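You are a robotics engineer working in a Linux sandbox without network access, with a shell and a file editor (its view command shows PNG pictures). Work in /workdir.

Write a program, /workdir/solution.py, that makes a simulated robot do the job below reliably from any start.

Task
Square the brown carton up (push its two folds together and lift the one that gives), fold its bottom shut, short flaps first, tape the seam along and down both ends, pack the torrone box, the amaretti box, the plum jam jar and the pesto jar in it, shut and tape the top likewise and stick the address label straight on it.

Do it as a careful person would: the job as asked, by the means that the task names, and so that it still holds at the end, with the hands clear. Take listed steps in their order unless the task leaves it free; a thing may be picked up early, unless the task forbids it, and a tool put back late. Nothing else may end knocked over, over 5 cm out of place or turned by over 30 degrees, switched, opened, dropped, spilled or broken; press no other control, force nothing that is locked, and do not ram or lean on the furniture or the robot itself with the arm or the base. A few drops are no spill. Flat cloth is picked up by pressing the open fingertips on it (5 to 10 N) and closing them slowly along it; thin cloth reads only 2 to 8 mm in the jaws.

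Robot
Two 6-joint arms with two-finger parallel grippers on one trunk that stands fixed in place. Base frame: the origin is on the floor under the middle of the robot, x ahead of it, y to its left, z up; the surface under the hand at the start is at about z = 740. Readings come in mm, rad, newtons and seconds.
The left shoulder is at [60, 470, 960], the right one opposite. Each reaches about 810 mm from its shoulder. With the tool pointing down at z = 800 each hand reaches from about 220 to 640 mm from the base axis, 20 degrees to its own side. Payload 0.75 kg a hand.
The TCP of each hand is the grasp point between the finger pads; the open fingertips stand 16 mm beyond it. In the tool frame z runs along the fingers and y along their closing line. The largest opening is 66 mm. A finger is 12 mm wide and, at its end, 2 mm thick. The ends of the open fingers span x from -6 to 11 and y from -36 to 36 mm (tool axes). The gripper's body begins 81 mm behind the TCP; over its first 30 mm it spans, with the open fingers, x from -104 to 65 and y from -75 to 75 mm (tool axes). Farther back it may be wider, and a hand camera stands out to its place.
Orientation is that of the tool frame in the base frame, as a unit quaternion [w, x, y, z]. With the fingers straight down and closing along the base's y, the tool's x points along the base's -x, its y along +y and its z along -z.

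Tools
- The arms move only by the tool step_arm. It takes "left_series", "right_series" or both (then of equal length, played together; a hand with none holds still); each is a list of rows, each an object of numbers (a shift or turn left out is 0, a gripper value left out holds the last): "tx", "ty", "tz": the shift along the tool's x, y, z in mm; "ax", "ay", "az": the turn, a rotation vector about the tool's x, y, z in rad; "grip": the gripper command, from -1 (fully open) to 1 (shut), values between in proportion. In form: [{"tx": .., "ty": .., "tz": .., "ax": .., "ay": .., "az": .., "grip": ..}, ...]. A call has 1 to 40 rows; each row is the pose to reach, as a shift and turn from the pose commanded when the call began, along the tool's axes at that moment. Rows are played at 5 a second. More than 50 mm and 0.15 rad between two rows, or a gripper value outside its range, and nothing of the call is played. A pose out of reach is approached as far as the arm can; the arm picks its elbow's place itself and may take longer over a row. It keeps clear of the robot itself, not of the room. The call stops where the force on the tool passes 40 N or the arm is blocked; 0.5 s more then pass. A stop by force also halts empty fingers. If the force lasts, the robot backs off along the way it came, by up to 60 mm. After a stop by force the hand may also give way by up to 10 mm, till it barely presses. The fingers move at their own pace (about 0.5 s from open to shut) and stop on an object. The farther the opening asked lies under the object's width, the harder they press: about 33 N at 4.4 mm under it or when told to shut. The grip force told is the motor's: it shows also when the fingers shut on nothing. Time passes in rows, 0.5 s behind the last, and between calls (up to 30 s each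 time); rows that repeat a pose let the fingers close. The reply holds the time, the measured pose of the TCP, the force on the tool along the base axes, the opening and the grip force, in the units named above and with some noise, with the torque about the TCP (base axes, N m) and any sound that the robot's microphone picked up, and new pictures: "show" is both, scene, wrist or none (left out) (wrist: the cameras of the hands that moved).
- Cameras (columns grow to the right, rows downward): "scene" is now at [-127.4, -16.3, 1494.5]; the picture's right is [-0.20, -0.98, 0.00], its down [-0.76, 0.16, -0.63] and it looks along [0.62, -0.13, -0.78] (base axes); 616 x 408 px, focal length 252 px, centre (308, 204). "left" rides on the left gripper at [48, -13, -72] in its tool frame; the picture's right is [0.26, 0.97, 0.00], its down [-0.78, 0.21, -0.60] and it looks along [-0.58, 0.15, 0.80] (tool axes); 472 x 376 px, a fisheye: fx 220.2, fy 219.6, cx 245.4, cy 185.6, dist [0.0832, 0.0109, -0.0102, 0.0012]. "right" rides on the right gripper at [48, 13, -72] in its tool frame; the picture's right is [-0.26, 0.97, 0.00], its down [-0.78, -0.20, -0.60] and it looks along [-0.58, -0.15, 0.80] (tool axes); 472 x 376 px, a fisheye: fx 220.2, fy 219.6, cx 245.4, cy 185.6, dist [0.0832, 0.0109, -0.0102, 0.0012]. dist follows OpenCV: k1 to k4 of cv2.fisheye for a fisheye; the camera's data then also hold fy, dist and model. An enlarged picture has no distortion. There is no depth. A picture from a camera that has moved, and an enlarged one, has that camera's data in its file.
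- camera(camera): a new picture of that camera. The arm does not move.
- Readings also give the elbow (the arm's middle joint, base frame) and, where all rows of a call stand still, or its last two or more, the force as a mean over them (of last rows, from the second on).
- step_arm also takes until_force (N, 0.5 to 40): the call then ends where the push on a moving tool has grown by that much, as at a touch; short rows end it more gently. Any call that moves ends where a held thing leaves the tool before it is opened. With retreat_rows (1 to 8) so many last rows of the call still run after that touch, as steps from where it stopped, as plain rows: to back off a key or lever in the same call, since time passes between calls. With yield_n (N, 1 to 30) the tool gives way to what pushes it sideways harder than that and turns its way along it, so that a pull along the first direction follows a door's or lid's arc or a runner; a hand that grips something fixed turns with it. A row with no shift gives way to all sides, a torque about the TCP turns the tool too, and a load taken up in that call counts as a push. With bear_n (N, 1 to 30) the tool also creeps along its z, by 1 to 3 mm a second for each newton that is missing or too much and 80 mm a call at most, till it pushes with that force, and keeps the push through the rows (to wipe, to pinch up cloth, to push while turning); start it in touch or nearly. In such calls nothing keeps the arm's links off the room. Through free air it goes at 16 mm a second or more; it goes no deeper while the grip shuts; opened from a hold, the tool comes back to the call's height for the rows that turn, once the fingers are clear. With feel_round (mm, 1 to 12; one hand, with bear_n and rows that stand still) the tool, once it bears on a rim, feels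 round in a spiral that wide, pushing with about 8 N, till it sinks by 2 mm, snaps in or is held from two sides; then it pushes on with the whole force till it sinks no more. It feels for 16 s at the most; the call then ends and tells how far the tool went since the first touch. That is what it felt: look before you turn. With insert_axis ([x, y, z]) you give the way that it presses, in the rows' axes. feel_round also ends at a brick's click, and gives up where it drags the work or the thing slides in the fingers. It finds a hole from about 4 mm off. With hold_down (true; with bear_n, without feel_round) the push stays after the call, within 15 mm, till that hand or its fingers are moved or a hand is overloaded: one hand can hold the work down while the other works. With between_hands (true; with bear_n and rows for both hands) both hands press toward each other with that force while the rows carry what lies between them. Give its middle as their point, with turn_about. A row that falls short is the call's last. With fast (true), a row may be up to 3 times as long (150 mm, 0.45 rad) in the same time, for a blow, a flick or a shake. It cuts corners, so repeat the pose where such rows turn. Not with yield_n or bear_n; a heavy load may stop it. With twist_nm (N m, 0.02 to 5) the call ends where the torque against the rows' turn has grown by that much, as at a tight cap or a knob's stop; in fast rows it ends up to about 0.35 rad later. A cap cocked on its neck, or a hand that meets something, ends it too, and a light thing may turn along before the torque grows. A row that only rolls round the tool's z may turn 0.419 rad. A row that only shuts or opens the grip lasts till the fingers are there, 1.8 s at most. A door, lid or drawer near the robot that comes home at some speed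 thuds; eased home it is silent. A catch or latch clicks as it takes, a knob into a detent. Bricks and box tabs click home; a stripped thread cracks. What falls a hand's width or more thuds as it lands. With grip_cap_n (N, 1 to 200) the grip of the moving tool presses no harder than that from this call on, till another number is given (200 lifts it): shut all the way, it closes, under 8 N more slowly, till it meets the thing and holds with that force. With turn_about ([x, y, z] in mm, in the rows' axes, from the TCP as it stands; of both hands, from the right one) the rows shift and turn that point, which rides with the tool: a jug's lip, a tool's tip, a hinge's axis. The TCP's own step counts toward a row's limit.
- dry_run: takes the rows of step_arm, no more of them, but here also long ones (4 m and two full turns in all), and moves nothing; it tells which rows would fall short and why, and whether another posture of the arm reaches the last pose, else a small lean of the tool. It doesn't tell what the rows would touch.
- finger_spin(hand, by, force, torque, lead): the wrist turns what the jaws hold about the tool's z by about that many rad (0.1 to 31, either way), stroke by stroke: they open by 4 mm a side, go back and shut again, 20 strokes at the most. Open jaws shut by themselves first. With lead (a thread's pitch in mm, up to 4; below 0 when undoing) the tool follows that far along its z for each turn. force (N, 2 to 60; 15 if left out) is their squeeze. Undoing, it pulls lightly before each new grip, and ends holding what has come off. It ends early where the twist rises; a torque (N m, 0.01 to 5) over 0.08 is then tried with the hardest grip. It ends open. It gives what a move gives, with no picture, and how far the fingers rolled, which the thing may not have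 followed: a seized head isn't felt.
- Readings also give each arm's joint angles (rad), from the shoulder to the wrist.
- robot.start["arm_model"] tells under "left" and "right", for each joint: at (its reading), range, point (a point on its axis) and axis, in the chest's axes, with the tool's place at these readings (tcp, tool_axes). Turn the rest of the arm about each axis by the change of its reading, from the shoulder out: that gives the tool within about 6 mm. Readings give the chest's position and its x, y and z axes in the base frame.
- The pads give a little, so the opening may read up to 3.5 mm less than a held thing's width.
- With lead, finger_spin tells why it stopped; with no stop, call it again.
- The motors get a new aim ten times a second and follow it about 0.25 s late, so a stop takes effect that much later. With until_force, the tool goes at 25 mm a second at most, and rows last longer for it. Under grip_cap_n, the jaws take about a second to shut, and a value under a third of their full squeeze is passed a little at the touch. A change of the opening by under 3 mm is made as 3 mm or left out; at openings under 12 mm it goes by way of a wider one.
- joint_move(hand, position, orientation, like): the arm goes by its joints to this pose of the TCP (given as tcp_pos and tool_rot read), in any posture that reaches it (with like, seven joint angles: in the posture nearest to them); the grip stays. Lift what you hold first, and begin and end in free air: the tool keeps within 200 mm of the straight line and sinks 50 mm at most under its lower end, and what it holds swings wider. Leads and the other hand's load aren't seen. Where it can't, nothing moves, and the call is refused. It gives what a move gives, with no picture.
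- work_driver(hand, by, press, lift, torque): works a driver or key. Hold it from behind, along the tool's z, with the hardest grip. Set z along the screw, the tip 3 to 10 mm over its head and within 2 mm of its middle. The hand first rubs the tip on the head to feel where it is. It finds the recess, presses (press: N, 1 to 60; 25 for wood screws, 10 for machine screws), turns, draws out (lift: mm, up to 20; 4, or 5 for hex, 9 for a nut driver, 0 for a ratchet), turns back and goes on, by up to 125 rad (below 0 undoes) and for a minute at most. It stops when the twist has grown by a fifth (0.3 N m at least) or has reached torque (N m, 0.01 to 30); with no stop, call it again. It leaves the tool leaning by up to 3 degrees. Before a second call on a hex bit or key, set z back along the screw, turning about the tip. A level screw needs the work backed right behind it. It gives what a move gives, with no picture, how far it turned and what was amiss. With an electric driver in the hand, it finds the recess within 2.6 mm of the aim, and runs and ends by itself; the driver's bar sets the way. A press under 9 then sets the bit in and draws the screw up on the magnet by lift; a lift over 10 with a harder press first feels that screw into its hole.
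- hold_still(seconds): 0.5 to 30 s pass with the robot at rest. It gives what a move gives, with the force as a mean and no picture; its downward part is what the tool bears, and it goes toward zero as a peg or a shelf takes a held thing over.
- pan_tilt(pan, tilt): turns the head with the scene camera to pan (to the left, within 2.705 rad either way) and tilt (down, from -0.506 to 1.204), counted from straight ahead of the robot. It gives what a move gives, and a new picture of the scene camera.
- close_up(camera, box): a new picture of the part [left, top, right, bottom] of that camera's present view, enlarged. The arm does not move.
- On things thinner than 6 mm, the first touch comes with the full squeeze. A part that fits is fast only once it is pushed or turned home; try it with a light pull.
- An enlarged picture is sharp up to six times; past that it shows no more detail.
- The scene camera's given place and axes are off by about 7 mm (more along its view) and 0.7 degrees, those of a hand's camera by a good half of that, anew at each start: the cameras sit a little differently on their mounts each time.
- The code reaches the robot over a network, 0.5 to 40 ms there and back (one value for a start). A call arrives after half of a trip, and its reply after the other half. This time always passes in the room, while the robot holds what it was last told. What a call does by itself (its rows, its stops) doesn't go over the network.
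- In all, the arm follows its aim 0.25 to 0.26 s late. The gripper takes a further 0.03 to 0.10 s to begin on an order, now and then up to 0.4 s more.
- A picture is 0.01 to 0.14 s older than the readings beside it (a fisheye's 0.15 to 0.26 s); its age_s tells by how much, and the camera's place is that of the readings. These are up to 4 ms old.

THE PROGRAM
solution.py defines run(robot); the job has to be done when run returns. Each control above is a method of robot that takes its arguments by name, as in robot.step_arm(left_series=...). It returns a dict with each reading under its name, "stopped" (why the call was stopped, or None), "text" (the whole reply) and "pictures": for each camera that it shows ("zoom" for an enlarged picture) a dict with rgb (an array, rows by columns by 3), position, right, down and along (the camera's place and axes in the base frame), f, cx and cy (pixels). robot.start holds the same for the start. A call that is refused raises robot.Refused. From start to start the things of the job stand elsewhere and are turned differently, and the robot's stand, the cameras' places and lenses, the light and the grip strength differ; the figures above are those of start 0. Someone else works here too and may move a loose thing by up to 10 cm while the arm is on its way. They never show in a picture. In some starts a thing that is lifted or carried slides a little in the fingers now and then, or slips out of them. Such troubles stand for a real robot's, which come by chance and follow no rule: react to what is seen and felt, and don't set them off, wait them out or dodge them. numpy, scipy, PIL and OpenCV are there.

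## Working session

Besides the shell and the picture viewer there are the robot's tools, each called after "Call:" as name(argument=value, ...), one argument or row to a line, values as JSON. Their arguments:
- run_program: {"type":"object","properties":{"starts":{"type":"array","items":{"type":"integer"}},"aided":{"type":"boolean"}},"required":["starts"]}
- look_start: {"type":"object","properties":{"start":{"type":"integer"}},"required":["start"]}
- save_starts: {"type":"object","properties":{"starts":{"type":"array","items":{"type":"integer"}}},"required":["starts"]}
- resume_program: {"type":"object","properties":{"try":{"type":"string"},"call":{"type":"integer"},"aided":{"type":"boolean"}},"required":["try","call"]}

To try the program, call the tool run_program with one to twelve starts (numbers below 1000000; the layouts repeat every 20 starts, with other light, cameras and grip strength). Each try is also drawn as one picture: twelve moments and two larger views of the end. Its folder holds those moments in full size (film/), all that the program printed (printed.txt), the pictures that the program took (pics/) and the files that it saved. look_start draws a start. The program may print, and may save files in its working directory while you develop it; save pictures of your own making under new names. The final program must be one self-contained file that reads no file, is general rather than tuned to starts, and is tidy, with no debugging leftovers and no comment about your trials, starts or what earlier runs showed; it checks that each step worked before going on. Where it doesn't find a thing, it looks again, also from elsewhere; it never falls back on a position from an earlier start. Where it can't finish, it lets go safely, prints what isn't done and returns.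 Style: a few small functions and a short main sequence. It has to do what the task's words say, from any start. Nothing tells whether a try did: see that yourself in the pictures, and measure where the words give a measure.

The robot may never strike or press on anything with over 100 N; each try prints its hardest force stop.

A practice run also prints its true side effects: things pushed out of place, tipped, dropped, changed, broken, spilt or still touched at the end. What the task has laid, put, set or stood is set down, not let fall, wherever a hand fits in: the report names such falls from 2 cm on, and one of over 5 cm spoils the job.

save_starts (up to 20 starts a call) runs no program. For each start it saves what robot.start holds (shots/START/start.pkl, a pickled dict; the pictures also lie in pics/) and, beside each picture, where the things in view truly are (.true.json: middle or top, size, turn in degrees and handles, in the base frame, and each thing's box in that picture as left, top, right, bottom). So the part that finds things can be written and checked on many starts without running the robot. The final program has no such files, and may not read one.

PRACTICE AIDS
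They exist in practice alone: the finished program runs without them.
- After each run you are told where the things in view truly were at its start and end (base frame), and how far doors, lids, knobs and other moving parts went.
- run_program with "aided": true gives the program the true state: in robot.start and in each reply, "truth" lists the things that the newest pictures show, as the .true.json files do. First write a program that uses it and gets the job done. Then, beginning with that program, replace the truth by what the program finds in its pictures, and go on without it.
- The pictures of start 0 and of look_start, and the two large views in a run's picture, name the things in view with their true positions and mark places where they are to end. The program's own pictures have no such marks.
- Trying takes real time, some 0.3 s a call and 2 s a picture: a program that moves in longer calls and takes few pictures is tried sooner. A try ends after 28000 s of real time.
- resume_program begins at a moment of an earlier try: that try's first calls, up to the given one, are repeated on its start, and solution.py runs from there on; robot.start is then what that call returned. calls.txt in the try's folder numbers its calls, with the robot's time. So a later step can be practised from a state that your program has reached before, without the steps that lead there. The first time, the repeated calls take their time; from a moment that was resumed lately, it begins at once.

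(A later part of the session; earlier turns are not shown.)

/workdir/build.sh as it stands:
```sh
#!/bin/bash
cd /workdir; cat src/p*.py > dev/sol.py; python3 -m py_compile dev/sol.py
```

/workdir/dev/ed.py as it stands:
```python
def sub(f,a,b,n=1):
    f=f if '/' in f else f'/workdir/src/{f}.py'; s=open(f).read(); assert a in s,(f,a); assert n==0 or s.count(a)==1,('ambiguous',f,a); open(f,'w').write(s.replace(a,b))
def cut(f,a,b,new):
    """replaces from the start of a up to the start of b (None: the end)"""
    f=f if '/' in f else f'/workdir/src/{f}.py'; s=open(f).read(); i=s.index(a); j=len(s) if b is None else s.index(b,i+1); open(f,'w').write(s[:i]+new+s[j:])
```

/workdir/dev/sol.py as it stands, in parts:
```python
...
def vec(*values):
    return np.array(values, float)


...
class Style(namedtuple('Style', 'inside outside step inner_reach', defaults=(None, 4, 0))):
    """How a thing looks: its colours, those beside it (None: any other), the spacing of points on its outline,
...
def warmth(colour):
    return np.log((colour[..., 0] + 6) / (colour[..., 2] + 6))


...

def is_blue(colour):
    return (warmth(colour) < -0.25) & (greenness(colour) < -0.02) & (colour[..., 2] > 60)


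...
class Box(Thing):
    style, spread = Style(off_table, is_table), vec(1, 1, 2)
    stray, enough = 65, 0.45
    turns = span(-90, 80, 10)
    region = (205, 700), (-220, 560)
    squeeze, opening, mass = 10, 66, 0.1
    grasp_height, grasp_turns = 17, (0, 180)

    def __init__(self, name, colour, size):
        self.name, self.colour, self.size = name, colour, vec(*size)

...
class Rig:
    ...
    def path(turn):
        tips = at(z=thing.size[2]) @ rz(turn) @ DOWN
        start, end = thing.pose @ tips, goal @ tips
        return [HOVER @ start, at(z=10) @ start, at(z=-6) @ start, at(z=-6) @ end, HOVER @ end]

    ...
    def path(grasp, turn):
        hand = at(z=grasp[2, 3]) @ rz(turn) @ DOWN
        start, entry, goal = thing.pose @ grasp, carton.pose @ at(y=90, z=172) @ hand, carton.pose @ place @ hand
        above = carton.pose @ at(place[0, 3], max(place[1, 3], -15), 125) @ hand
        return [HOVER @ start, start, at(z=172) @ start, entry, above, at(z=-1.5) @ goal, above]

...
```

```bash
cd /workdir; cat src/p5.py; grep -n "style" src/p6.py src/p7.py src/p8.py src/p9.py
```

```text
# ------------------------------------------------------------------------------------------------------ the robot

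REST = vec(0, -0.1, 1.75, 0, 1.45, 0)
HEAD = -0.1, 0.9


class Rig:
    """The robot with what it knows: moves its arms and finds things."""

    def __init__(self, robot):
        self.robot = robot
        self.arms = self.left, self.right = Arm('left', robot.start), Arm('right', robot.start)
        self.head_errors, self.head_view, self.balance = np.zeros(6), None, {}
        self.edges = 0, -np.inf, np.inf
        self.carton, self.gun, self.label, self.leaflet = Carton(), Gun(), Label(), Leaflet()
        self.goods = [Box('torrone box', is_blue, (130, 45, 30)), Box('amaretti box', is_orange, (110, 55, 36)),
                      Jar('plum jam jar', tint=-1), Jar('pesto jar', tint=1)]

    def call(self, control, **arguments):
        try:
            reply = getattr(self.robot, control)(**arguments)
        except self.robot.Refused as refusal:
            raise Trouble(f'the robot refused a move ({refusal})') from refusal
        for arm in self.arms:
            arm.read(reply)
        return reply

    def wait(self, seconds):
        self.call('hold_still', seconds=seconds)

    def grip(self, arms, width, force=200):
        rows = [{'grip': 1 - width / 33}]
        self.call('step_arm', grip_cap_n=force, **{arm.name + '_series': rows for arm in arms})

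    def play(self, paths, speed=180, turn=35, touch=False):
        """Moves the hands together in straight lines through their poses; with touch they may end up pressing."""
        steps = subdivide([[arm.pose if arm.aim is None else arm.aim, *path] for arm, path in paths.items()],
                          speed / 5, turn / 5)
        plans = [arm.plan(poses) for arm, poses in zip(paths, steps)]
        tcps = [plan.tcps[:1] + rows for plan, rows in zip(plans, subdivide([plan.tcps for plan in plans], 48, 8))]
        for first in range(0, len(tcps[0]) - 1, 40):
            rows = [rows_from(poses[first], poses[first + 1:first + 41]) for poses in tcps]
            stopped = self.call('step_arm', **{f'{arm.name}_series': own for arm, own in zip(paths, rows)})['stopped']
            if stopped:
                self.recover(stopped, paths)
                done = (first + int(re.search(r'\d+', stopped)[0])) * len(steps[0]) // len(tcps[0])
                return self.play({arm: poses[done:] for arm, poses in zip(paths, steps)}, speed, turn, touch)
        for arm, plan in zip(paths, plans):
            arm.aim, arm.command, arm.heading = plan[1:]
            if not touch:
                arm.note_free()

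    def recover(self, stopped, moving):
        """A stop resets both commands. Work can go on only if it took a mere touch for a hold that was lost."""
        pressing = {arm: [arm.aim] for arm in self.arms if arm not in moving and arm.aim is not None}
        for arm in self.arms:
            arm.command = arm.q + arm.lead(arm.q, 0)
            arm.note_free()
        check('held thing' in stopped and not any(arm.held for arm in self.arms if arm.name + ' hand' in stopped),
              f'a move was stopped ({stopped})')
        if pressing:
            self.play(pressing, speed=40, touch=True)

    def reach(self, paths, **pace):
        """As play, but goes on till the hands have really arrived."""
        for limit in (13, 9, 8):
            self.play(paths, **pace)
            misses = {arm: distance(arm.pose, path[-1]) for arm, path in paths.items()}
            check(max(misses.values()) < limit, 'a hand is held up')
            paths = {arm: path[-1:] for arm, path in paths.items() if misses[arm] > 1.2}
            if not paths:
                return

    def push(self, paths, **pace):
        """Follows the poses against a load, aiming beyond each by as much as the soft arms have given way."""
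        for poses in zip(*paths.values()):
            self.play({arm: [arm.beyond(pose)] for arm, pose in zip(paths, poses)}, touch=True, **pace)

    def things(self):
        return [thing for thing in (self.carton, self.gun, self.label, self.leaflet, *self.goods)
                if thing.x is not None and thing not in (self.left.held, self.right.held)]

    def solids(self, *spared):
        return [part for thing in self.things() if thing not in spared for part in thing.solid(thing.x)]

    def obstacles(self, *spared):
        return [TABLE_TOP, *TRUNK, *self.solids(*spared)]

    def other(self, arm):
        return self.right if arm is self.left else self.left

    def clearance(self, arm, track, parts):
        bodies = [arm.body(q) for q in track]
        points, thickness = (np.concatenate(values) for values in zip(*bodies))
        return (gaps(points, parts) - thickness).min()

    def room(self, paths, *spared, also=()):
        """How near the arms come to things or to their joints' limits along these paths; -inf beyond their reach."""
        least, parts = np.inf, [*TRUNK, *self.solids(*spared), *also]
        for arm, path in paths.items():
            track = arm.track(path)
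            if track is None:
                return -np.inf
            least = min(least, self.clearance(arm, track, parts), self.clearance(arm, track, [TABLE_TOP]) + 20,
                        150 * arm.slack(track).min() - 12)
        return least

    def both(self, path_of):
        return {arm: path_of(arm.side) for arm in self.arms}

    def route(self, arm, goal):
        """A way through free air for the joints: straight, else by postures drawn back from its two ends."""
        parts, start = self.obstacles() + self.other(arm).parts(), arm.q
        needed = min(25, self.clearance(arm, [start, goal], parts) - 3)

        def free(a, b):
            track = np.linspace(a, b, 2 + int(norm(b - a) / 0.08))
            return arm.slack(track[1:]).min() > 0 and self.clearance(arm, track, parts) >= needed

        def exits(q):
            shifts = grid((0, -0.35, 0.35), (-0.15, -0.3, -0.55), (0, -0.45), [0], [0], [0])
            return [q] + [via for via in (*q + shifts, np.r_[REST[:3], q[3:]]) if free(q, via)]

        def length(way):
            return sum(norm((b - a) * (1, 1, 1, 0.4, 0.4, 0.2)) for a, b in pairwise([start, *way, goal]))

        if free(start, goal):
            return [goal]
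        for way in sorted(product(exits(start), exits(goal)), key=length):
            if free(*way):
                return [*way, goal]
        raise Trouble(f'the {arm.name} arm has no free way')

    def swing(self, arm, goal, limit=1.3):
        """Turns the joints evenly to the goal, in pieces so short that the robot takes no way of its own."""
        count = int(np.ceil(np.abs((goal - arm.q) * (1, 1, 1, 1, 1, 0.5)).max() / limit - 0.02))
        for q in np.linspace(arm.q, goal, count + 1)[1:]:
            command = q + arm.lead(q, np.sign(q - arm.q))
            tcp = arm.tcp(command)
            try:
                stopped = self.call('joint_move', hand=arm.name, position=tcp[:3, 3].tolist(),
                                    orientation=np.roll(Rotation.from_matrix(tcp[:3, :3]).as_quat(), 1).tolist(),
                                    like=np.insert(command, 2, 0).tolist())['stopped']
            except Trouble as refusal:
                check(limit > 0.4, refusal)
                return self.swing(arm, goal, limit / 2)
            arm.command = command
            arm.note_free()
            check(not stopped, f'a move was stopped ({stopped})')

    def travel_to(self, arm, goal):
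        for q in self.route(arm, goal):
            self.swing(arm, q)

    def travel(self, paths):
        """Takes each hand to its first pose, in a posture from which it can follow the others."""
        for arm, path in paths.items():
            track = arm.track(path)
            check(track is not None, f'the {arm.name} arm cannot reach its work')
            self.travel_to(arm, track[0])

    def rest(self, *arms):
        for arm in arms or self.arms:
            self.travel_to(arm, REST)

    def picture(self, camera, data, fix):
        """The first picture of each camera sets its white balance, by the table."""
        if camera not in self.balance:
            colours = Picture(data, fix).from_above(span(280, 600, 8), span(-600, 350, 8))
            table = np.median(colours[(warmth(colours) < -0.12) & (colours[..., 2] > 70)], 0)
            self.balance[camera] = TABLE_COLOUR / table * table.mean() / TABLE_COLOUR.mean()
        return Picture(data, fix, self.balance[camera])

    def head_fix(self, errors):
        told = self.head_view.told
        return told @ at(*errors[:3]) @ turned(*errors[3:]) @ inv(told)

    def turn_head(self, pan, tilt):
        self.head_view = self.picture('scene', self.call('pan_tilt', pan=pan, tilt=tilt)['pictures']['scene'], at())

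    def overview(self):
        return self.picture('scene', self.robot.camera(camera='scene')['pictures']['scene'],
                            self.head_fix(self.head_errors))

    def zoom(self, points, margin):
        """An enlarged picture from the head that takes in these points with a margin round them."""
        view = Picture(self.head_view.data, self.head_fix(self.head_errors))
        pixels, frame = view.pixels(points), vec(*view.data['rgb'].shape[1::-1])
        margin = margin * view.data['f'] / norm(points.mean(0) - view.eye)
        half = frame * np.clip(((np.ptp(pixels, axis=0) / 2 + margin) / frame).max(), 1 / 12, 0.5)
        middle = np.clip((pixels.min(0) + pixels.max(0)) / 2, half, frame - half)
        box = np.r_[middle - half, middle + half].round().astype(int).tolist()
        return self.picture('scene', self.robot.close_up(camera='scene', box=box)['pictures']['zoom'],
                            self.head_fix(self.head_errors))

    def hand_view(self, arm):
        self.wait(0.5)
        data = self.robot.camera(camera=arm.name)['pictures'][arm.name]
        return self.picture(arm.name, data, arm.camera_fix(arm.q, arm.errors))

    def surroundings(self, thing):
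        """What a thing's outline may be seen against, other than the table."""
        near, right, left = self.edges
        floor = [((near - 900, near), (right - 900, left + 900)), ((near, 1500), (left, left + 900))]
        return ([block(at(), *ends, (TABLE - 1, TABLE)) for ends in floor]
                + [part for other in self.things() if other is not thing for part in other.visible(other.x)])

    def fitted(self, thing, x, picture):
        """The thing's state as fitted from x on, and the share of its outline that the picture confirms."""
        hidden_by = [*TRUNK, *self.left.parts(), *self.right.parts(), *thing.screens(x)]
        if isinstance(thing, Box):
            hidden_by += in_front(self.surroundings(thing), picture.eye)
        shape, style = thing.sharpest(x)
        try:
            x, share = fit(shape, x, thing.spread, [picture], style, hidden_by)
            for _ in thing.loose:
                x = thing.with_flaps_read(x, picture, hidden_by)
                x, share = fit(shape, x, thing.spread, [picture], style, hidden_by)
        except Trouble:
            return x, 0
        return x, share

    def measure(self, thing, guesses, picture):
        """Takes over the best of the fits from these guesses, if the picture bears it out."""
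        x, share = max((self.fitted(thing, guess, picture) for guess in guesses), key=lambda option: option[1])
        found = thing.shows_enough(x, picture, share)
        if found:
            thing.x, thing.loose, thing.dropped = x, (), False
        return found

    def search(self, thing, picture, x, region, turns):
        """The likeliest state of the thing in a region, leaving out where other things are."""
        places = grid(*(span(*ends, thing.style.step * 1.25) for ends in region))
        free = gaps(np.c_[places, np.full(len(places), TABLE + 10)], self.solids(thing)) > 15
        near, right, left = self.edges
        places = places[free & (places[:, 0] > near - 15) & (places[:, 1] > right) & (places[:, 1] < left)]
        places = places[thing.likely(picture, places)] if len(places) else places
        if not len(places):
            return x
        return sweep(picture, thing, thing.trials(x, turns), places)

    def look_near(self, thing, x, arm=None):
        """Looks for the thing close to x, from the head or from a hand."""
        picture = self.hand_view(arm) if arm else self.zoom(corners(thing.visible(x)), 50)
        best = self.search(thing, picture, x, x[:2, None] + (-thing.stray, thing.stray), x[2] + span(-12, 12, 4))
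        return self.measure(thing, [best, x] if norm(best[:2] - x[:2]) > 12 else [best], picture)

    def look_round(self, thing, arm=None):
        """Looks for the thing round where it last was, then wherever it may be."""
        picture = self.hand_view(arm) if arm else self.overview()
        x = thing.first_guess() if thing.x is None else thing.x
        near = [] if thing.x is None else [(x[:2, None] + (-140, 140), x[2] + vec(*thing.turns))]
        return any(self.look_near(thing, self.search(thing, picture, x, region, turns), arm)
                   for region, turns in [*near, (thing.region, thing.turns)])

    def look_elsewhere(self, thing):
        """Looks round with the head turned toward the thing, and then from a hand, if that is idle."""
        x, y = np.mean(thing.region, 1) if thing.x is None else thing.x[:2]
        arm = self.left if y > -100 else self.right
        self.turn_head(np.arctan2(y, 550), 1.0)
        found = self.look_round(thing)
        self.turn_head(*HEAD)
        if not found and norm(arm.q - REST) < 0.2:
            for q in viewpoints(self, arm, vec(x, y, TABLE), 3):
                if not found:
                    self.travel_to(arm, q)
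                    found = self.look_round(thing, arm)
            self.rest(arm)
        return found

    def find(self, thing):
        """Finds the thing, and returns how far it is from where it was."""
        before = thing.x
        check(before is not None and not thing.dropped and self.look_near(thing, before) or self.look_round(thing)
              or self.look_elsewhere(thing), f'the {thing.name} is not to be seen')
        return np.inf if before is None else norm(thing.x[:2] - before[:2]) + abs(thing.x[2] - before[2])


src/p6.py:54:        found = [edge_planes(view[2], parts, reach, carton.style._replace(inner_reach=0)) for view in views]
src/p7.py:169:    x, share = max((fit(shape, vec(0, 0, 0, 0, tilt, 0), vec(8, 8, 8, 1, 8, 2), [picture], carton.style, hidden_by)
src/p9.py:100:                           pictures, gun.style, hidden_by, (10, 6, 3, 2))
```

```bash
cd /workdir; cat src/p1.py src/p2.py; cat dev/looktest.py; cat /tmp/old.txt
```

```text
"""Makes up a carton, packs it, tapes it shut and labels it.

Lengths are in mm and angles in degrees, except joint angles (rad). Poses are 4 x 4 matrices; the pose of a hand
is that of the point between its fingertips.
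"""
import re
from collections import namedtuple
from contextlib import suppress
from functools import cache, cached_property, partial
from itertools import islice, pairwise, product

import cv2
import numpy as np
from numpy.linalg import inv, norm
from scipy.spatial.transform import Rotation

TABLE = 740.0


class Trouble(Exception):
    """A step did not come out as it should."""


def check(ok, what):
    if not ok:
        raise Trouble(what)


# ------------------------------------------------------------------------------------------------------ geometry

Part = namedtuple('Part', 'pose half sides')


def vec(*values):
    return np.array(values, float)


def unit(v):
    return v / norm(v, axis=-1, keepdims=True)


def at(x=0.0, y=0.0, z=0.0):
    return vec([1, 0, 0, x], [0, 1, 0, y], [0, 0, 1, z], [0, 0, 0, 1])


def turned(x=0.0, y=0.0, z=0.0):
    """The turn by this rotation vector."""
    pose = np.eye(4)
    pose[:3, :3] = cv2.Rodrigues(np.radians(vec(x, y, z)))[0]
    return pose


def rx(angle):
    return turned(x=angle)


def ry(angle):
    return turned(y=angle)


def rz(angle):
    return turned(z=angle)


def axes(x, y, z, origin=(0, 0, 0)):
    pose = at(*origin)
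    pose[:3, :3] = Rotation.from_matrix(np.c_[x, y, z]).as_matrix()
    return pose


def spot(x, y, yaw=0.0):
    """A pose on the table."""
    return at(x, y, TABLE) @ rz(yaw)


def yaw_of(pose):
    return np.degrees(np.arctan2(pose[1, 0], pose[0, 0]))


def apply(pose, points):
    return np.asarray(points, float) @ pose[:3, :3].T + pose[:3, 3]


def difference(a, b):
    """Shift and turn from pose a to pose b, along the base axes."""
    return b[:3, 3] - a[:3, 3], np.degrees(cv2.Rodrigues(b[:3, :3] @ a[:3, :3].T)[0].ravel())


def distance(a, b):
    return norm(a[:3, 3] - b[:3, 3])


def blend(a, b, share):
    shift, turn = difference(a, b)
    pose = turned(*turn * share) @ a
    pose[:3, 3] = a[:3, 3] + shift * share
    return pose


def subdivide(paths, step, angle):
    """Cuts paths of equally many poses into common steps of at most this length and angle."""
    steps = [[] for _ in paths]
    for legs in zip(*map(pairwise, paths)):
        count = 1 + int(max(max(norm(s) / step, norm(t) / angle) for s, t in (difference(*leg) for leg in legs)))
        for poses, leg in zip(steps, legs):
            poses += [blend(*leg, (i + 1) / count) for i in range(count)]
    return steps


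def wrapped(angle, period=360.0):
    return (angle + period / 2) % period - period / 2


def block(pose, x, y, z, sides=4):
    """A box over these ranges of the pose's axes; with many sides, a cylinder along z."""
    ranges = vec(x, y, z)
    return Part(pose @ at(*ranges.mean(1)), np.ptp(ranges, axis=1) / 2, sides)


def disc(pose, radius, z):
    return block(pose, (-radius, radius), (-radius, radius), z, 24)


def grid(*values):
    return vec(*product(*values))


def span(low, high, step):
    return np.linspace(low, high, 1 + int(np.ceil(abs(high - low) / step)))


def gaps(points, parts):
    """Distance of each point from the nearest part, below zero inside it."""
    nearest = np.full(len(points), np.inf)
    for pose, half, sides in parts:
        local = np.abs((points - pose[:3, 3]) @ pose[:3, :3])
        beyond = local - half if sides == 4 else np.c_[norm(local[:, :2], axis=1), local[:, 2]] - half[1:]
        nearest = np.minimum(nearest, norm(np.maximum(beyond, 0), axis=1) + np.minimum(beyond.max(1), 0))
    return nearest


def corners(parts):
    return np.concatenate([apply(pose, grid(*[(-1, 1)] * 3) * half) for pose, half, _ in parts])


# ---------------------------------------------------------------------------------------------------------- arms

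JOINTS = [0, 1, 3, 4, 5, 6]
TIP = at(3, 0, 16)
DOWN = ry(180)
SIDEWAYS = rz(90) @ DOWN
SAG = vec(0, -1.88, -2, -13, -10, 0) / 1000
FRICTION = vec(4.3, 4.2, 2, 3, 3, 7.3) / 1000
LOAD_FRICTION = vec(0, 0.85, 1.3, 0, 0, 0) / 1000
TABLE_TOP = block(at(), (150, 900), (-1100, 700), (600, TABLE))
TRUNK = [block(at(), (-300, 172), (-800, 800), (600, 838)), *(disc(at(60, y), 105, (838, 950)) for y in (-470, 470))]
Plan = namedtuple('Plan', 'tcps aim command heading')


@cache
def hand_points(width):
    """Points on the outside of the hand at this opening, from the fingertips."""
    fingers = [(x, side * (width / 2 + y), -back) for back in span(0, 86, 9) for side in (-1, 1)
               for x in (-5 - min(0.35 * back, 25), 5 + min(0.004 * back ** 2, 20))
               for y in (0.096 * back, 2 + min(0.42 * back, 25))]
    rail = grid((-21, 15), span(-76, 76, 19), (-116, -88))
    cameras = np.r_[grid((37, 57), (-23, 23), (-106, -86)), grid((-115, -89, -63), (-22, 0, 22), (-159, -135, -111))]
    return np.r_[fingers, rail, cameras, grid((-33, 27), (-28, 28), span(-236, -116, 24))]


def rows_from(origin, poses):
    moves = (difference(at(), inv(origin) @ pose) for pose in poses)
    return [dict(zip(('tx', 'ty', 'tz', 'ax', 'ay', 'az'), np.r_[shift, np.radians(turn)].tolist()))
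            for shift, turn in moves]


class Arm:
    """Kinematics of one arm, with its calibration and with the give of its soft joints."""

    def __init__(self, name, start):
        model, chest = start['arm_model'][name], vec(*start['chest position'])
        self.name, self.side = name, 1 if name == 'left' else -1
        self.zero, self.range = vec(*model['at'])[JOINTS], vec(*model['range'])[JOINTS]
        self.points, self.axes = vec(*model['point'])[JOINTS] + chest, unit(vec(*model['axis'])[JOINTS])
        self.tip = axes(*model['tool_axes'], chest + model['tcp']) @ TIP
        self.errors = np.zeros(17)
        self.held, self.way, self.load, self.mass = None, [], np.zeros((0, 3)), 0.0
        self.read(start)
        self.command = self.q + self.lead(self.q, 0)
        self.note_free()

    def read(self, reply):
        self.q = vec(*reply[self.name + '_joint angles'])[JOINTS]
        self.width = reply[self.name + '_gripper_width']

    @property
    def holds(self):
        return self.held is not None and self.width > self.held.thickness - 6

    def chain(self, q):
        """Pose of the hand by the plain model, and a point and the direction of each joint's axis."""
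        pose, points, directions = np.eye(4), [], []
        for point, axis, angle in zip(self.points, self.axes, q - self.zero):
            points.append(pose[:3, :3] @ point + pose[:3, 3])
            directions.append(pose[:3, :3] @ axis)
            joint = np.eye(4)
            joint[:3, :3] = cv2.Rodrigues(axis * angle)[0]
            joint[:3, 3] = point - joint[:3, :3] @ point
            pose = pose @ joint
        return pose @ self.tip, vec(*points), vec(*directions)

    def mount(self, errors):
        return at(*self.points[0] + errors[6:9]) @ turned(*errors[9:11]) @ at(*-self.points[0])

    def true_pose(self, q, errors):
        """errors: six joint offsets, shift and tilt of the arm's mount, shift and turn of its camera."""
        return self.mount(errors) @ self.chain(q + np.radians(errors[:6]))[0]

    def camera_fix(self, q, errors):
        """What takes the told place of the hand's camera to its true place."""
        lens = at(45, 0, -88)
        return self.true_pose(q, errors) @ lens @ at(*errors[11:14]) @ turned(*errors[14:]) @ inv(
            self.chain(q)[0] @ lens)

    @property
    def pose(self):
        return self.true_pose(self.q, self.errors)

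    def joints_for(self, pose, q):
        """Joint angles near q that give this pose, whatever their limits; None where it is out of reach."""
        goal, offsets = inv(self.mount(self.errors)) @ pose, np.radians(self.errors[:6])
        q = q + offsets
        for _ in range(40):
            now, points, directions = self.chain(q)
            shift, turn = difference(now, goal)
            miss = np.r_[shift, 200 * np.radians(turn)]
            if norm(miss) < 0.05:
                break
            slopes = np.c_[np.cross(directions, now[:3, 3] - points), 200 * directions]
            step = np.linalg.solve(slopes @ slopes.T + 25 * np.eye(6), slopes @ miss)
            q = q + step * min(1, 0.4 / np.abs(step).max())
        return q - offsets if norm(miss) < 1.5 else None

    def slack(self, q):
        return np.minimum(q - self.range[:, 0], self.range[:, 1] - q).min(-1)

    def follow(self, poses, q):
        """Joint angles along the poses from q on; None where the arm cannot follow."""
        track = []
        for pose in poses:
            q = self.joints_for(pose, q)
            if q is None or self.slack(q) < 0.02:
                return None
            track.append(q)
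        return vec(*track)

    def postures(self, pose):
        """The joint angles that give this pose: with the wrist bent one way or the other."""
        x, y, z = apply(pose, (0, 0, -216)) - self.points[1]
        for roll, bend in product((0, 1.5, -1.5), (1.2, -1.2)) if norm((x, y, z)) < 610 else ():
            q = self.joints_for(pose, vec(np.arctan2(y, x) * self.axes[0, 2], 0.2, 1.7, roll, bend, 0))
            if q is not None and self.slack(q * (1, 1, 1, 0, 0, 0)) > 0.02:
                flipped = q * (1, 1, 1, 1, -1, 1) + (0, 0, 0, np.pi, 0, np.pi)
                return [q for q in wrapped(vec(q, flipped), 2 * np.pi) if self.slack(q) > 0.02]
        return []

    def track(self, path):
        """Joint angles along the path, in the posture that follows it most easily; None where none does."""
        def effort(track):
            strain = 30 * max(0, 0.25 - self.slack(track).min()) + 20 * max(0, 0.3 - np.abs(track[:, 4]).min())
            return strain + np.abs(track[0] - self.q).sum() / 2

        poses = subdivide([[path[0], *path]], 40, 12)[0]
        tracks = [self.follow(poses, q) for q in self.postures(path[0])]
        return min((track for track in tracks if track is not None), key=effort, default=None)

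    def lead(self, q, heading):
        """How far the command must lead the joints against gravity, and against friction when heading either way."""
        pose, points, directions = self.chain(q)
        torque = np.zeros(6)
        for centre, count, mass in ((points[2], 2, 1.2), (points[4], 4, 1.0), (apply(pose, (-18, 0, -126)), 6, 0.8),
                                    (apply(pose, self.load.sum(0) / max(len(self.load), 1)), 6, self.mass)):
            torque[:count] -= mass * 9.81e-3 * np.cross(directions[:count], centre - points[:count])[:, 2]
        return SAG * torque + heading * (FRICTION + LOAD_FRICTION * np.abs(torque))

    def plan(self, poses):
        """The commands for the TCP that lead the hand through the poses, from its present command on."""
        q = self.q if self.aim is None else self.joints_for(self.aim, self.q)
        track = None if q is None else self.follow(poses, q)
        check(track is not None, f'the {self.name} arm cannot follow its path')
        heading, commands = self.heading, [self.command]
        for before, after in pairwise([q, *track]):
            heading = np.clip(heading + (after - before) / 0.002, -1, 1)
            commands.append(after + self.lead(after, heading))
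        return Plan([self.tcp(command) for command in commands], poses[-1], commands[-1], heading)

    def beyond(self, pose):
        """The pose, shifted by as much as the hand lags sideways behind its aim, as far as the arm reaches."""
        lag = np.zeros(2) if self.aim is None else np.clip((self.aim - self.pose)[:2, 3], -30, 30)
        aims = (at(*share * lag) @ pose for share in (1, 0.5))
        return next((aim for aim in aims if self.follow([aim], self.q) is not None), pose)

    def tcp(self, q):
        return self.chain(q)[0] @ inv(TIP)

    def note_free(self):
        """The hand touches nothing, so its command lies within the joints' friction of where it is."""
        low, high = self.lead(self.q, -1), self.lead(self.q, 1)
        lead = np.clip(self.command - self.q, low, high)
        self.command, self.heading, self.aim = self.q + lead, (2 * lead - low - high) / (high - low), None

    def body(self, q):
        """Points on the arm, and the thickness round each."""
        joints = self.chain(q)[1]
        links = np.r_[np.linspace(joints[1], joints[2], 8)[4:], np.linspace(joints[2], joints[4], 8)]
        hand = apply(self.true_pose(q, self.errors), np.r_[hand_points(round(self.width)), self.load])
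        return np.r_[links, hand], np.r_[np.full(len(links), 34), np.zeros(len(hand))]

    def parts(self):
        """The arm as it stands, in boxes."""
        _, joints, (_, across, *_) = self.chain(self.q)
        pose, w = self.pose, self.width / 2
        links = [block(axes(across, np.cross(unit(b - a), across), unit(b - a), a), (-32, 32), (-32, 32),
                       (-25, norm(b - a) + 25)) for a, b in (joints[[1, 2]], joints[[2, 4]])]
        fingers = [block(pose, x, side * vec(w, w + y), z) for side in (-1, 1) for x, y, z in (
            ((-13, 8), 12, (-22, 0)), ((-22, 15), 22, (-48, -22)), ((-30, 25), 28, (-88, -48)))]
        return [*links, *fingers, block(pose, (-21, 15), (-76, 76), (-116, -88)),
                block(pose, (-115, 27), (-24, 24), (-160, -111)), block(pose, (-35, 30), (-35, 35), (-240, -116))]


"""looktest.py RUN.. : repeats look_near on every picture of the goods; shares and how far the fit lies from the belief"""
import sys; sys.path.insert(0,'/workdir/dev')
from harness import *
from sol import *
S={}; R=[]; wrap(sol.Rig,'fitted',lambda r,*a,**k:R.append(r))
for run in sorted(sum([glob.glob('/workdir/runs/'+a+'*') for a in sys.argv[1:]],[])):
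    for f in sorted(glob.glob(run+'/shots/*.pkl')):
        d=load(f); rig=d['rig']; kind='hand' if d['camera']=='left' else 'zoom'
        if not hasattr(rig,'gun_home') or d['camera']=='right' or kind=='zoom' and d['data']['f']<700: continue
        pic=repic(d['data'],d['pose'],d['balance'])
        G=[g for g in rig.goods if g.x is not None and (norm(rig.left.pose[:2,3]-g.x[:2])<25 if kind=='hand' else norm(pic.pixels(np.r_[g.x[:2],760])-(308,204))<30)]
        if not G: continue
        g=G[0]; pic=shot(f)['pic']; rig.hand_view=rig.zoom=lambda *a:pic; x0=g.x.copy(); R.clear(); ok=rig.look_near(g,x0); x,s=max(R,key=lambda r:r[1]); e=np.abs(x-x0)[:3]
        if not ok or e.max()>9: print(run[-3:],f[-8:-4],kind,g.name[:4],'' if ok else 'MISS','%.2f'%s,I((x-x0)[:3]),end='; ')
        else: S.setdefault((g.name[:4],kind),[]).append(np.r_[e,100*s])
print()
for k,v in sorted(S.items()): v=np.array(v); print(k,len(v),np.median(v[:,:3],0),np.percentile(v[:,:3],95,0),'share',I(np.percentile(v[:,3],(0,5,20,50))))
204 0147 zoom torr  0.93 [-1 40 0]; 204 0158 zoom torr  0.94 [-1 40 -0]; 204 0169 zoom torr  0.94 [-1 34 -0]; 204 0180 zoom torr  0.94 [-1 39 -0]; 204 0198 zoom torr  0.92 [-1 34 0]; 204 0209 zoom torr  0.94 [-1 34 -0]; 204 0220 zoom torr  0.93 [-1 34 -0]; 204 0231 zoom torr  0.94 [-2 39 -0]; 204 0242 zoom torr  0.93 [-1 34 -0]; 204 0260 zoom torr  0.93 [-2 40 -0]; 212 0144 hand torr  0.83 [16 27 1]; 212 0158 hand torr  0.93 [10 4 14]; 213 0241 hand amar  0.83 [23 18 3]; 213 0681 hand pest MISS 0.40 [-75 -16 0]; 213 0689 zoom pest MISS 0.06 [-48 11 0]; 214 0143 hand torr  0.75 [-34 -23 -2]; 214 0171 hand torr  0.61 [-10 -5 4]; 214 0230 hand amar  0.99 [12 4 15]; 214 0568 zoom torr  0.92 [10 1 -1]; 215 0177 hand torr  1.00 [10 -1 0]; 216 0173 hand plum MISS 0.04 [37 66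 -0]; 216 0180 zoom plum  0.58 [65 -10 -0]; 216 0184 hand plum  1.00 [35 -0 0]; 216 0621 zoom plum  0.98 [-11 6 0]; 217 0212 hand amar  0.99 [11 2 16]; 217 0592 hand amar MISS 0.14 [-30 -61 -15]; 217 0600 zoom amar  0.99 [46 -66 0]; 218 0161 zoom torr  0.92 [-1 -17 3]; 218 0261 hand amar MISS 0.12 [9 -60 4]; 218 0268 zoom amar MISS 0.30 [6 -65 -3]; 218 0279 hand amar  0.99 [14 5 12]; 218 0676 hand amar MISS 0.44 [0 -4 0]; 218 0688 hand amar MISS 0.44 [0 -3 0]; 218 0700 hand amar MISS 0.43 [0 -4 0]; 218 0712 hand amar MISS 0.44 [0 -4 0]; 219 0215 hand amar  0.83 [16 2 22]; 220 0141 hand torr  0.50 [37 67 1]; 220 0148 zoom torr  0.46 [38 73 4]; 222 0217 hand amar  1.00 [16 4 25]; 
('amar', 'hand') 56 [0.2 0.5 0.1] [3.9 4.8 0.6] share [51 83 87 99]
('amar', 'zoom') 28 [0.1 0.1 0. ] [3.8 4.9 0.3] share [92 96 100 100]
('pest', 'hand') 60 [0.4 0.7 0. ] [2.8 4.1 0. ] share [84 90 92 97]
('pest', 'zoom') 22 [0.1 0.2 0. ] [3.2 3.8 0. ] share [95 98 100 100]
('plum', 'hand') 56 [0.5 0.8 0. ] [2.6 4.2 0. ] share [80 84 88 92]
('plum', 'zoom') 22 [0.1 0.1 0. ] [2.2 4.3 0. ] share [96 96 98 100]
('torr', 'hand') 71 [0.7 0.5 0.1] [5.1 5.  0.9] share [58 74 83 97]
('torr', 'zoom') 26 [0.3 0.2 0.1] [4.5 5.4 2.5] share [61 71 83 94]
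```

```bash
cd /workdir; cat > /tmp/e.py <<'EOF'
import sys; sys.path.insert(0,'/workdir/dev')
from ed import *
sub('p5',"floor = [((near - 900, near), (right - 900, left + 900)), ((near, 1500), (left, left + 900))]",
 "floor = [((-700, near + 12), (right, 1500)), ((near, 1500), (left - 12, 1500))]")
sub('p3',"def is_blue(colour):","def is_warm(colour):\n    return warmth(colour) > 0.02\n\n\ndef is_blue(colour):")
sub('p4',"    style, spread = Style(off_table, is_table), vec(1, 1, 2)\n","    spread = vec(1, 1, 2)\n")
sub('p4',"""    @property
    def rough_style(self):
        return Style(self.colour)
""","""    @property
    def style(self):
        return Style(is_warm) if self.colour is is_orange else Style(off_table, is_table)

    @property
    def rough_style(self):
        return Style(self.colour)
""")
EOF
python3 /tmp/e.py; ./build.sh; grep -n "edges" src/p6.py; time python3 dev/looktest.py 098
```

```text
61:def table_edges(rig):
62:    """x of the table's near edge, as far as the trunk lets it be seen, and y of its right and left edges."""
81:    x = np.clip(rig.edges[0] + 95, 325, 355)
84:    rig.taping_place = spot(np.clip(rig.edges[0] + 120, 335, 380), -204, 34)
97:    rig.edges = table_edges(rig)
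204 0147 zoom torr  0.93 [-1 40 0]; 204 0158 zoom torr  0.94 [-1 40 -0]; 204 0169 zoom torr  0.94 [-1 34 -0]; 204 0180 zoom torr  0.94 [-1 39 -0]; 204 0198 zoom torr  0.92 [-1 34 0]; 204 0209 zoom torr  0.94 [-1 34 -0]; 204 0220 zoom torr  0.93 [-1 34 -0]; 204 0231 zoom torr  0.94 [-2 39 -0]; 204 0242 zoom torr  0.93 [-1 34 -0]; 204 0260 zoom torr  0.93 [-2 40 -0]; 212 0144 hand torr  0.83 [16 27 1]; 212 0158 hand torr  0.93 [10 4 14]; 213 0241 hand amar  1.00 [23 18 2]; 213 0681 hand pest MISS 0.40 [-75 -16 0]; 213 0689 zoom pest MISS 0.00 [-46 14 0]; 214 0143 hand torr  0.75 [-34 -23 -2]; 214 0171 hand torr  0.61 [-10 -5 4]; 214 0230 hand amar  1.00 [12 4 15]; 214 0568 zoom torr  0.92 [10 1 -1]; 215 0177 hand torr  1.00 [10 -1 0]; 216 0173 hand plum MISS 0.04 [37 66 -0]; 216 0180 zoom plum  0.58 [65 -10 -0]; 216 0184 hand plum  1.00 [35 -0 0]; 216 0621 zoom plum  0.98 [-11 6 0]; 217 0212 hand amar  0.99 [11 2 16]; 217 0592 hand amar MISS 0.11 [-30 -61 -15]; 217 0600 zoom amar  1.00 [46 -66 0]; 218 0161 zoom torr  0.92 [-1 -17 3]; 218 0261 hand amar MISS 0.23 [6 -60 -3]; 218 0268 zoom amar MISS 0.31 [6 -65 -3]; 218 0279 hand amar  1.00 [14 5 13]; 219 0215 hand amar  1.00 [16 2 22]; 220 0141 hand torr  0.50 [37 67 1]; 220 0148 zoom torr  0.46 [38 73 4]; 222 0217 hand amar  1.00 [16 4 25]; 
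('amar', 'hand') 60 [0.3 0.7 0.1] [3.8 4.8 0.5] share [77 97 99 100]
('amar', 'zoom') 28 [0.2 0.1 0.1] [3.9 4.9 0.3] share [99 99 100 100]
('pest', 'hand') 60 [0.4 0.7 0. ] [2.8 4.1 0. ] share [84 90 92 97]
('pest', 'zoom') 22 [0.1 0.2 0. ] [3.2 3.8 0. ] share [94 98 100 100]
('plum', 'hand') 56 [0.5 0.7 0. ] [2.6 4.3 0. ] share [77 83 88 93]
('plum', 'zoom') 22 [0.1 0.1 0. ] [2.2 4.3 0. ] share [92 96 96 99]
('torr', 'hand') 71 [0.7 0.5 0.1] [5.1 5.  0.9] share [58 74 83 97]
('torr', 'zoom') 26 [0.2 0.1 0.1] [4.7 6.4 3.7] share [61 71 83 95]
real	0m31.933s
user	0m30.754s
sys	0m1.173s
```

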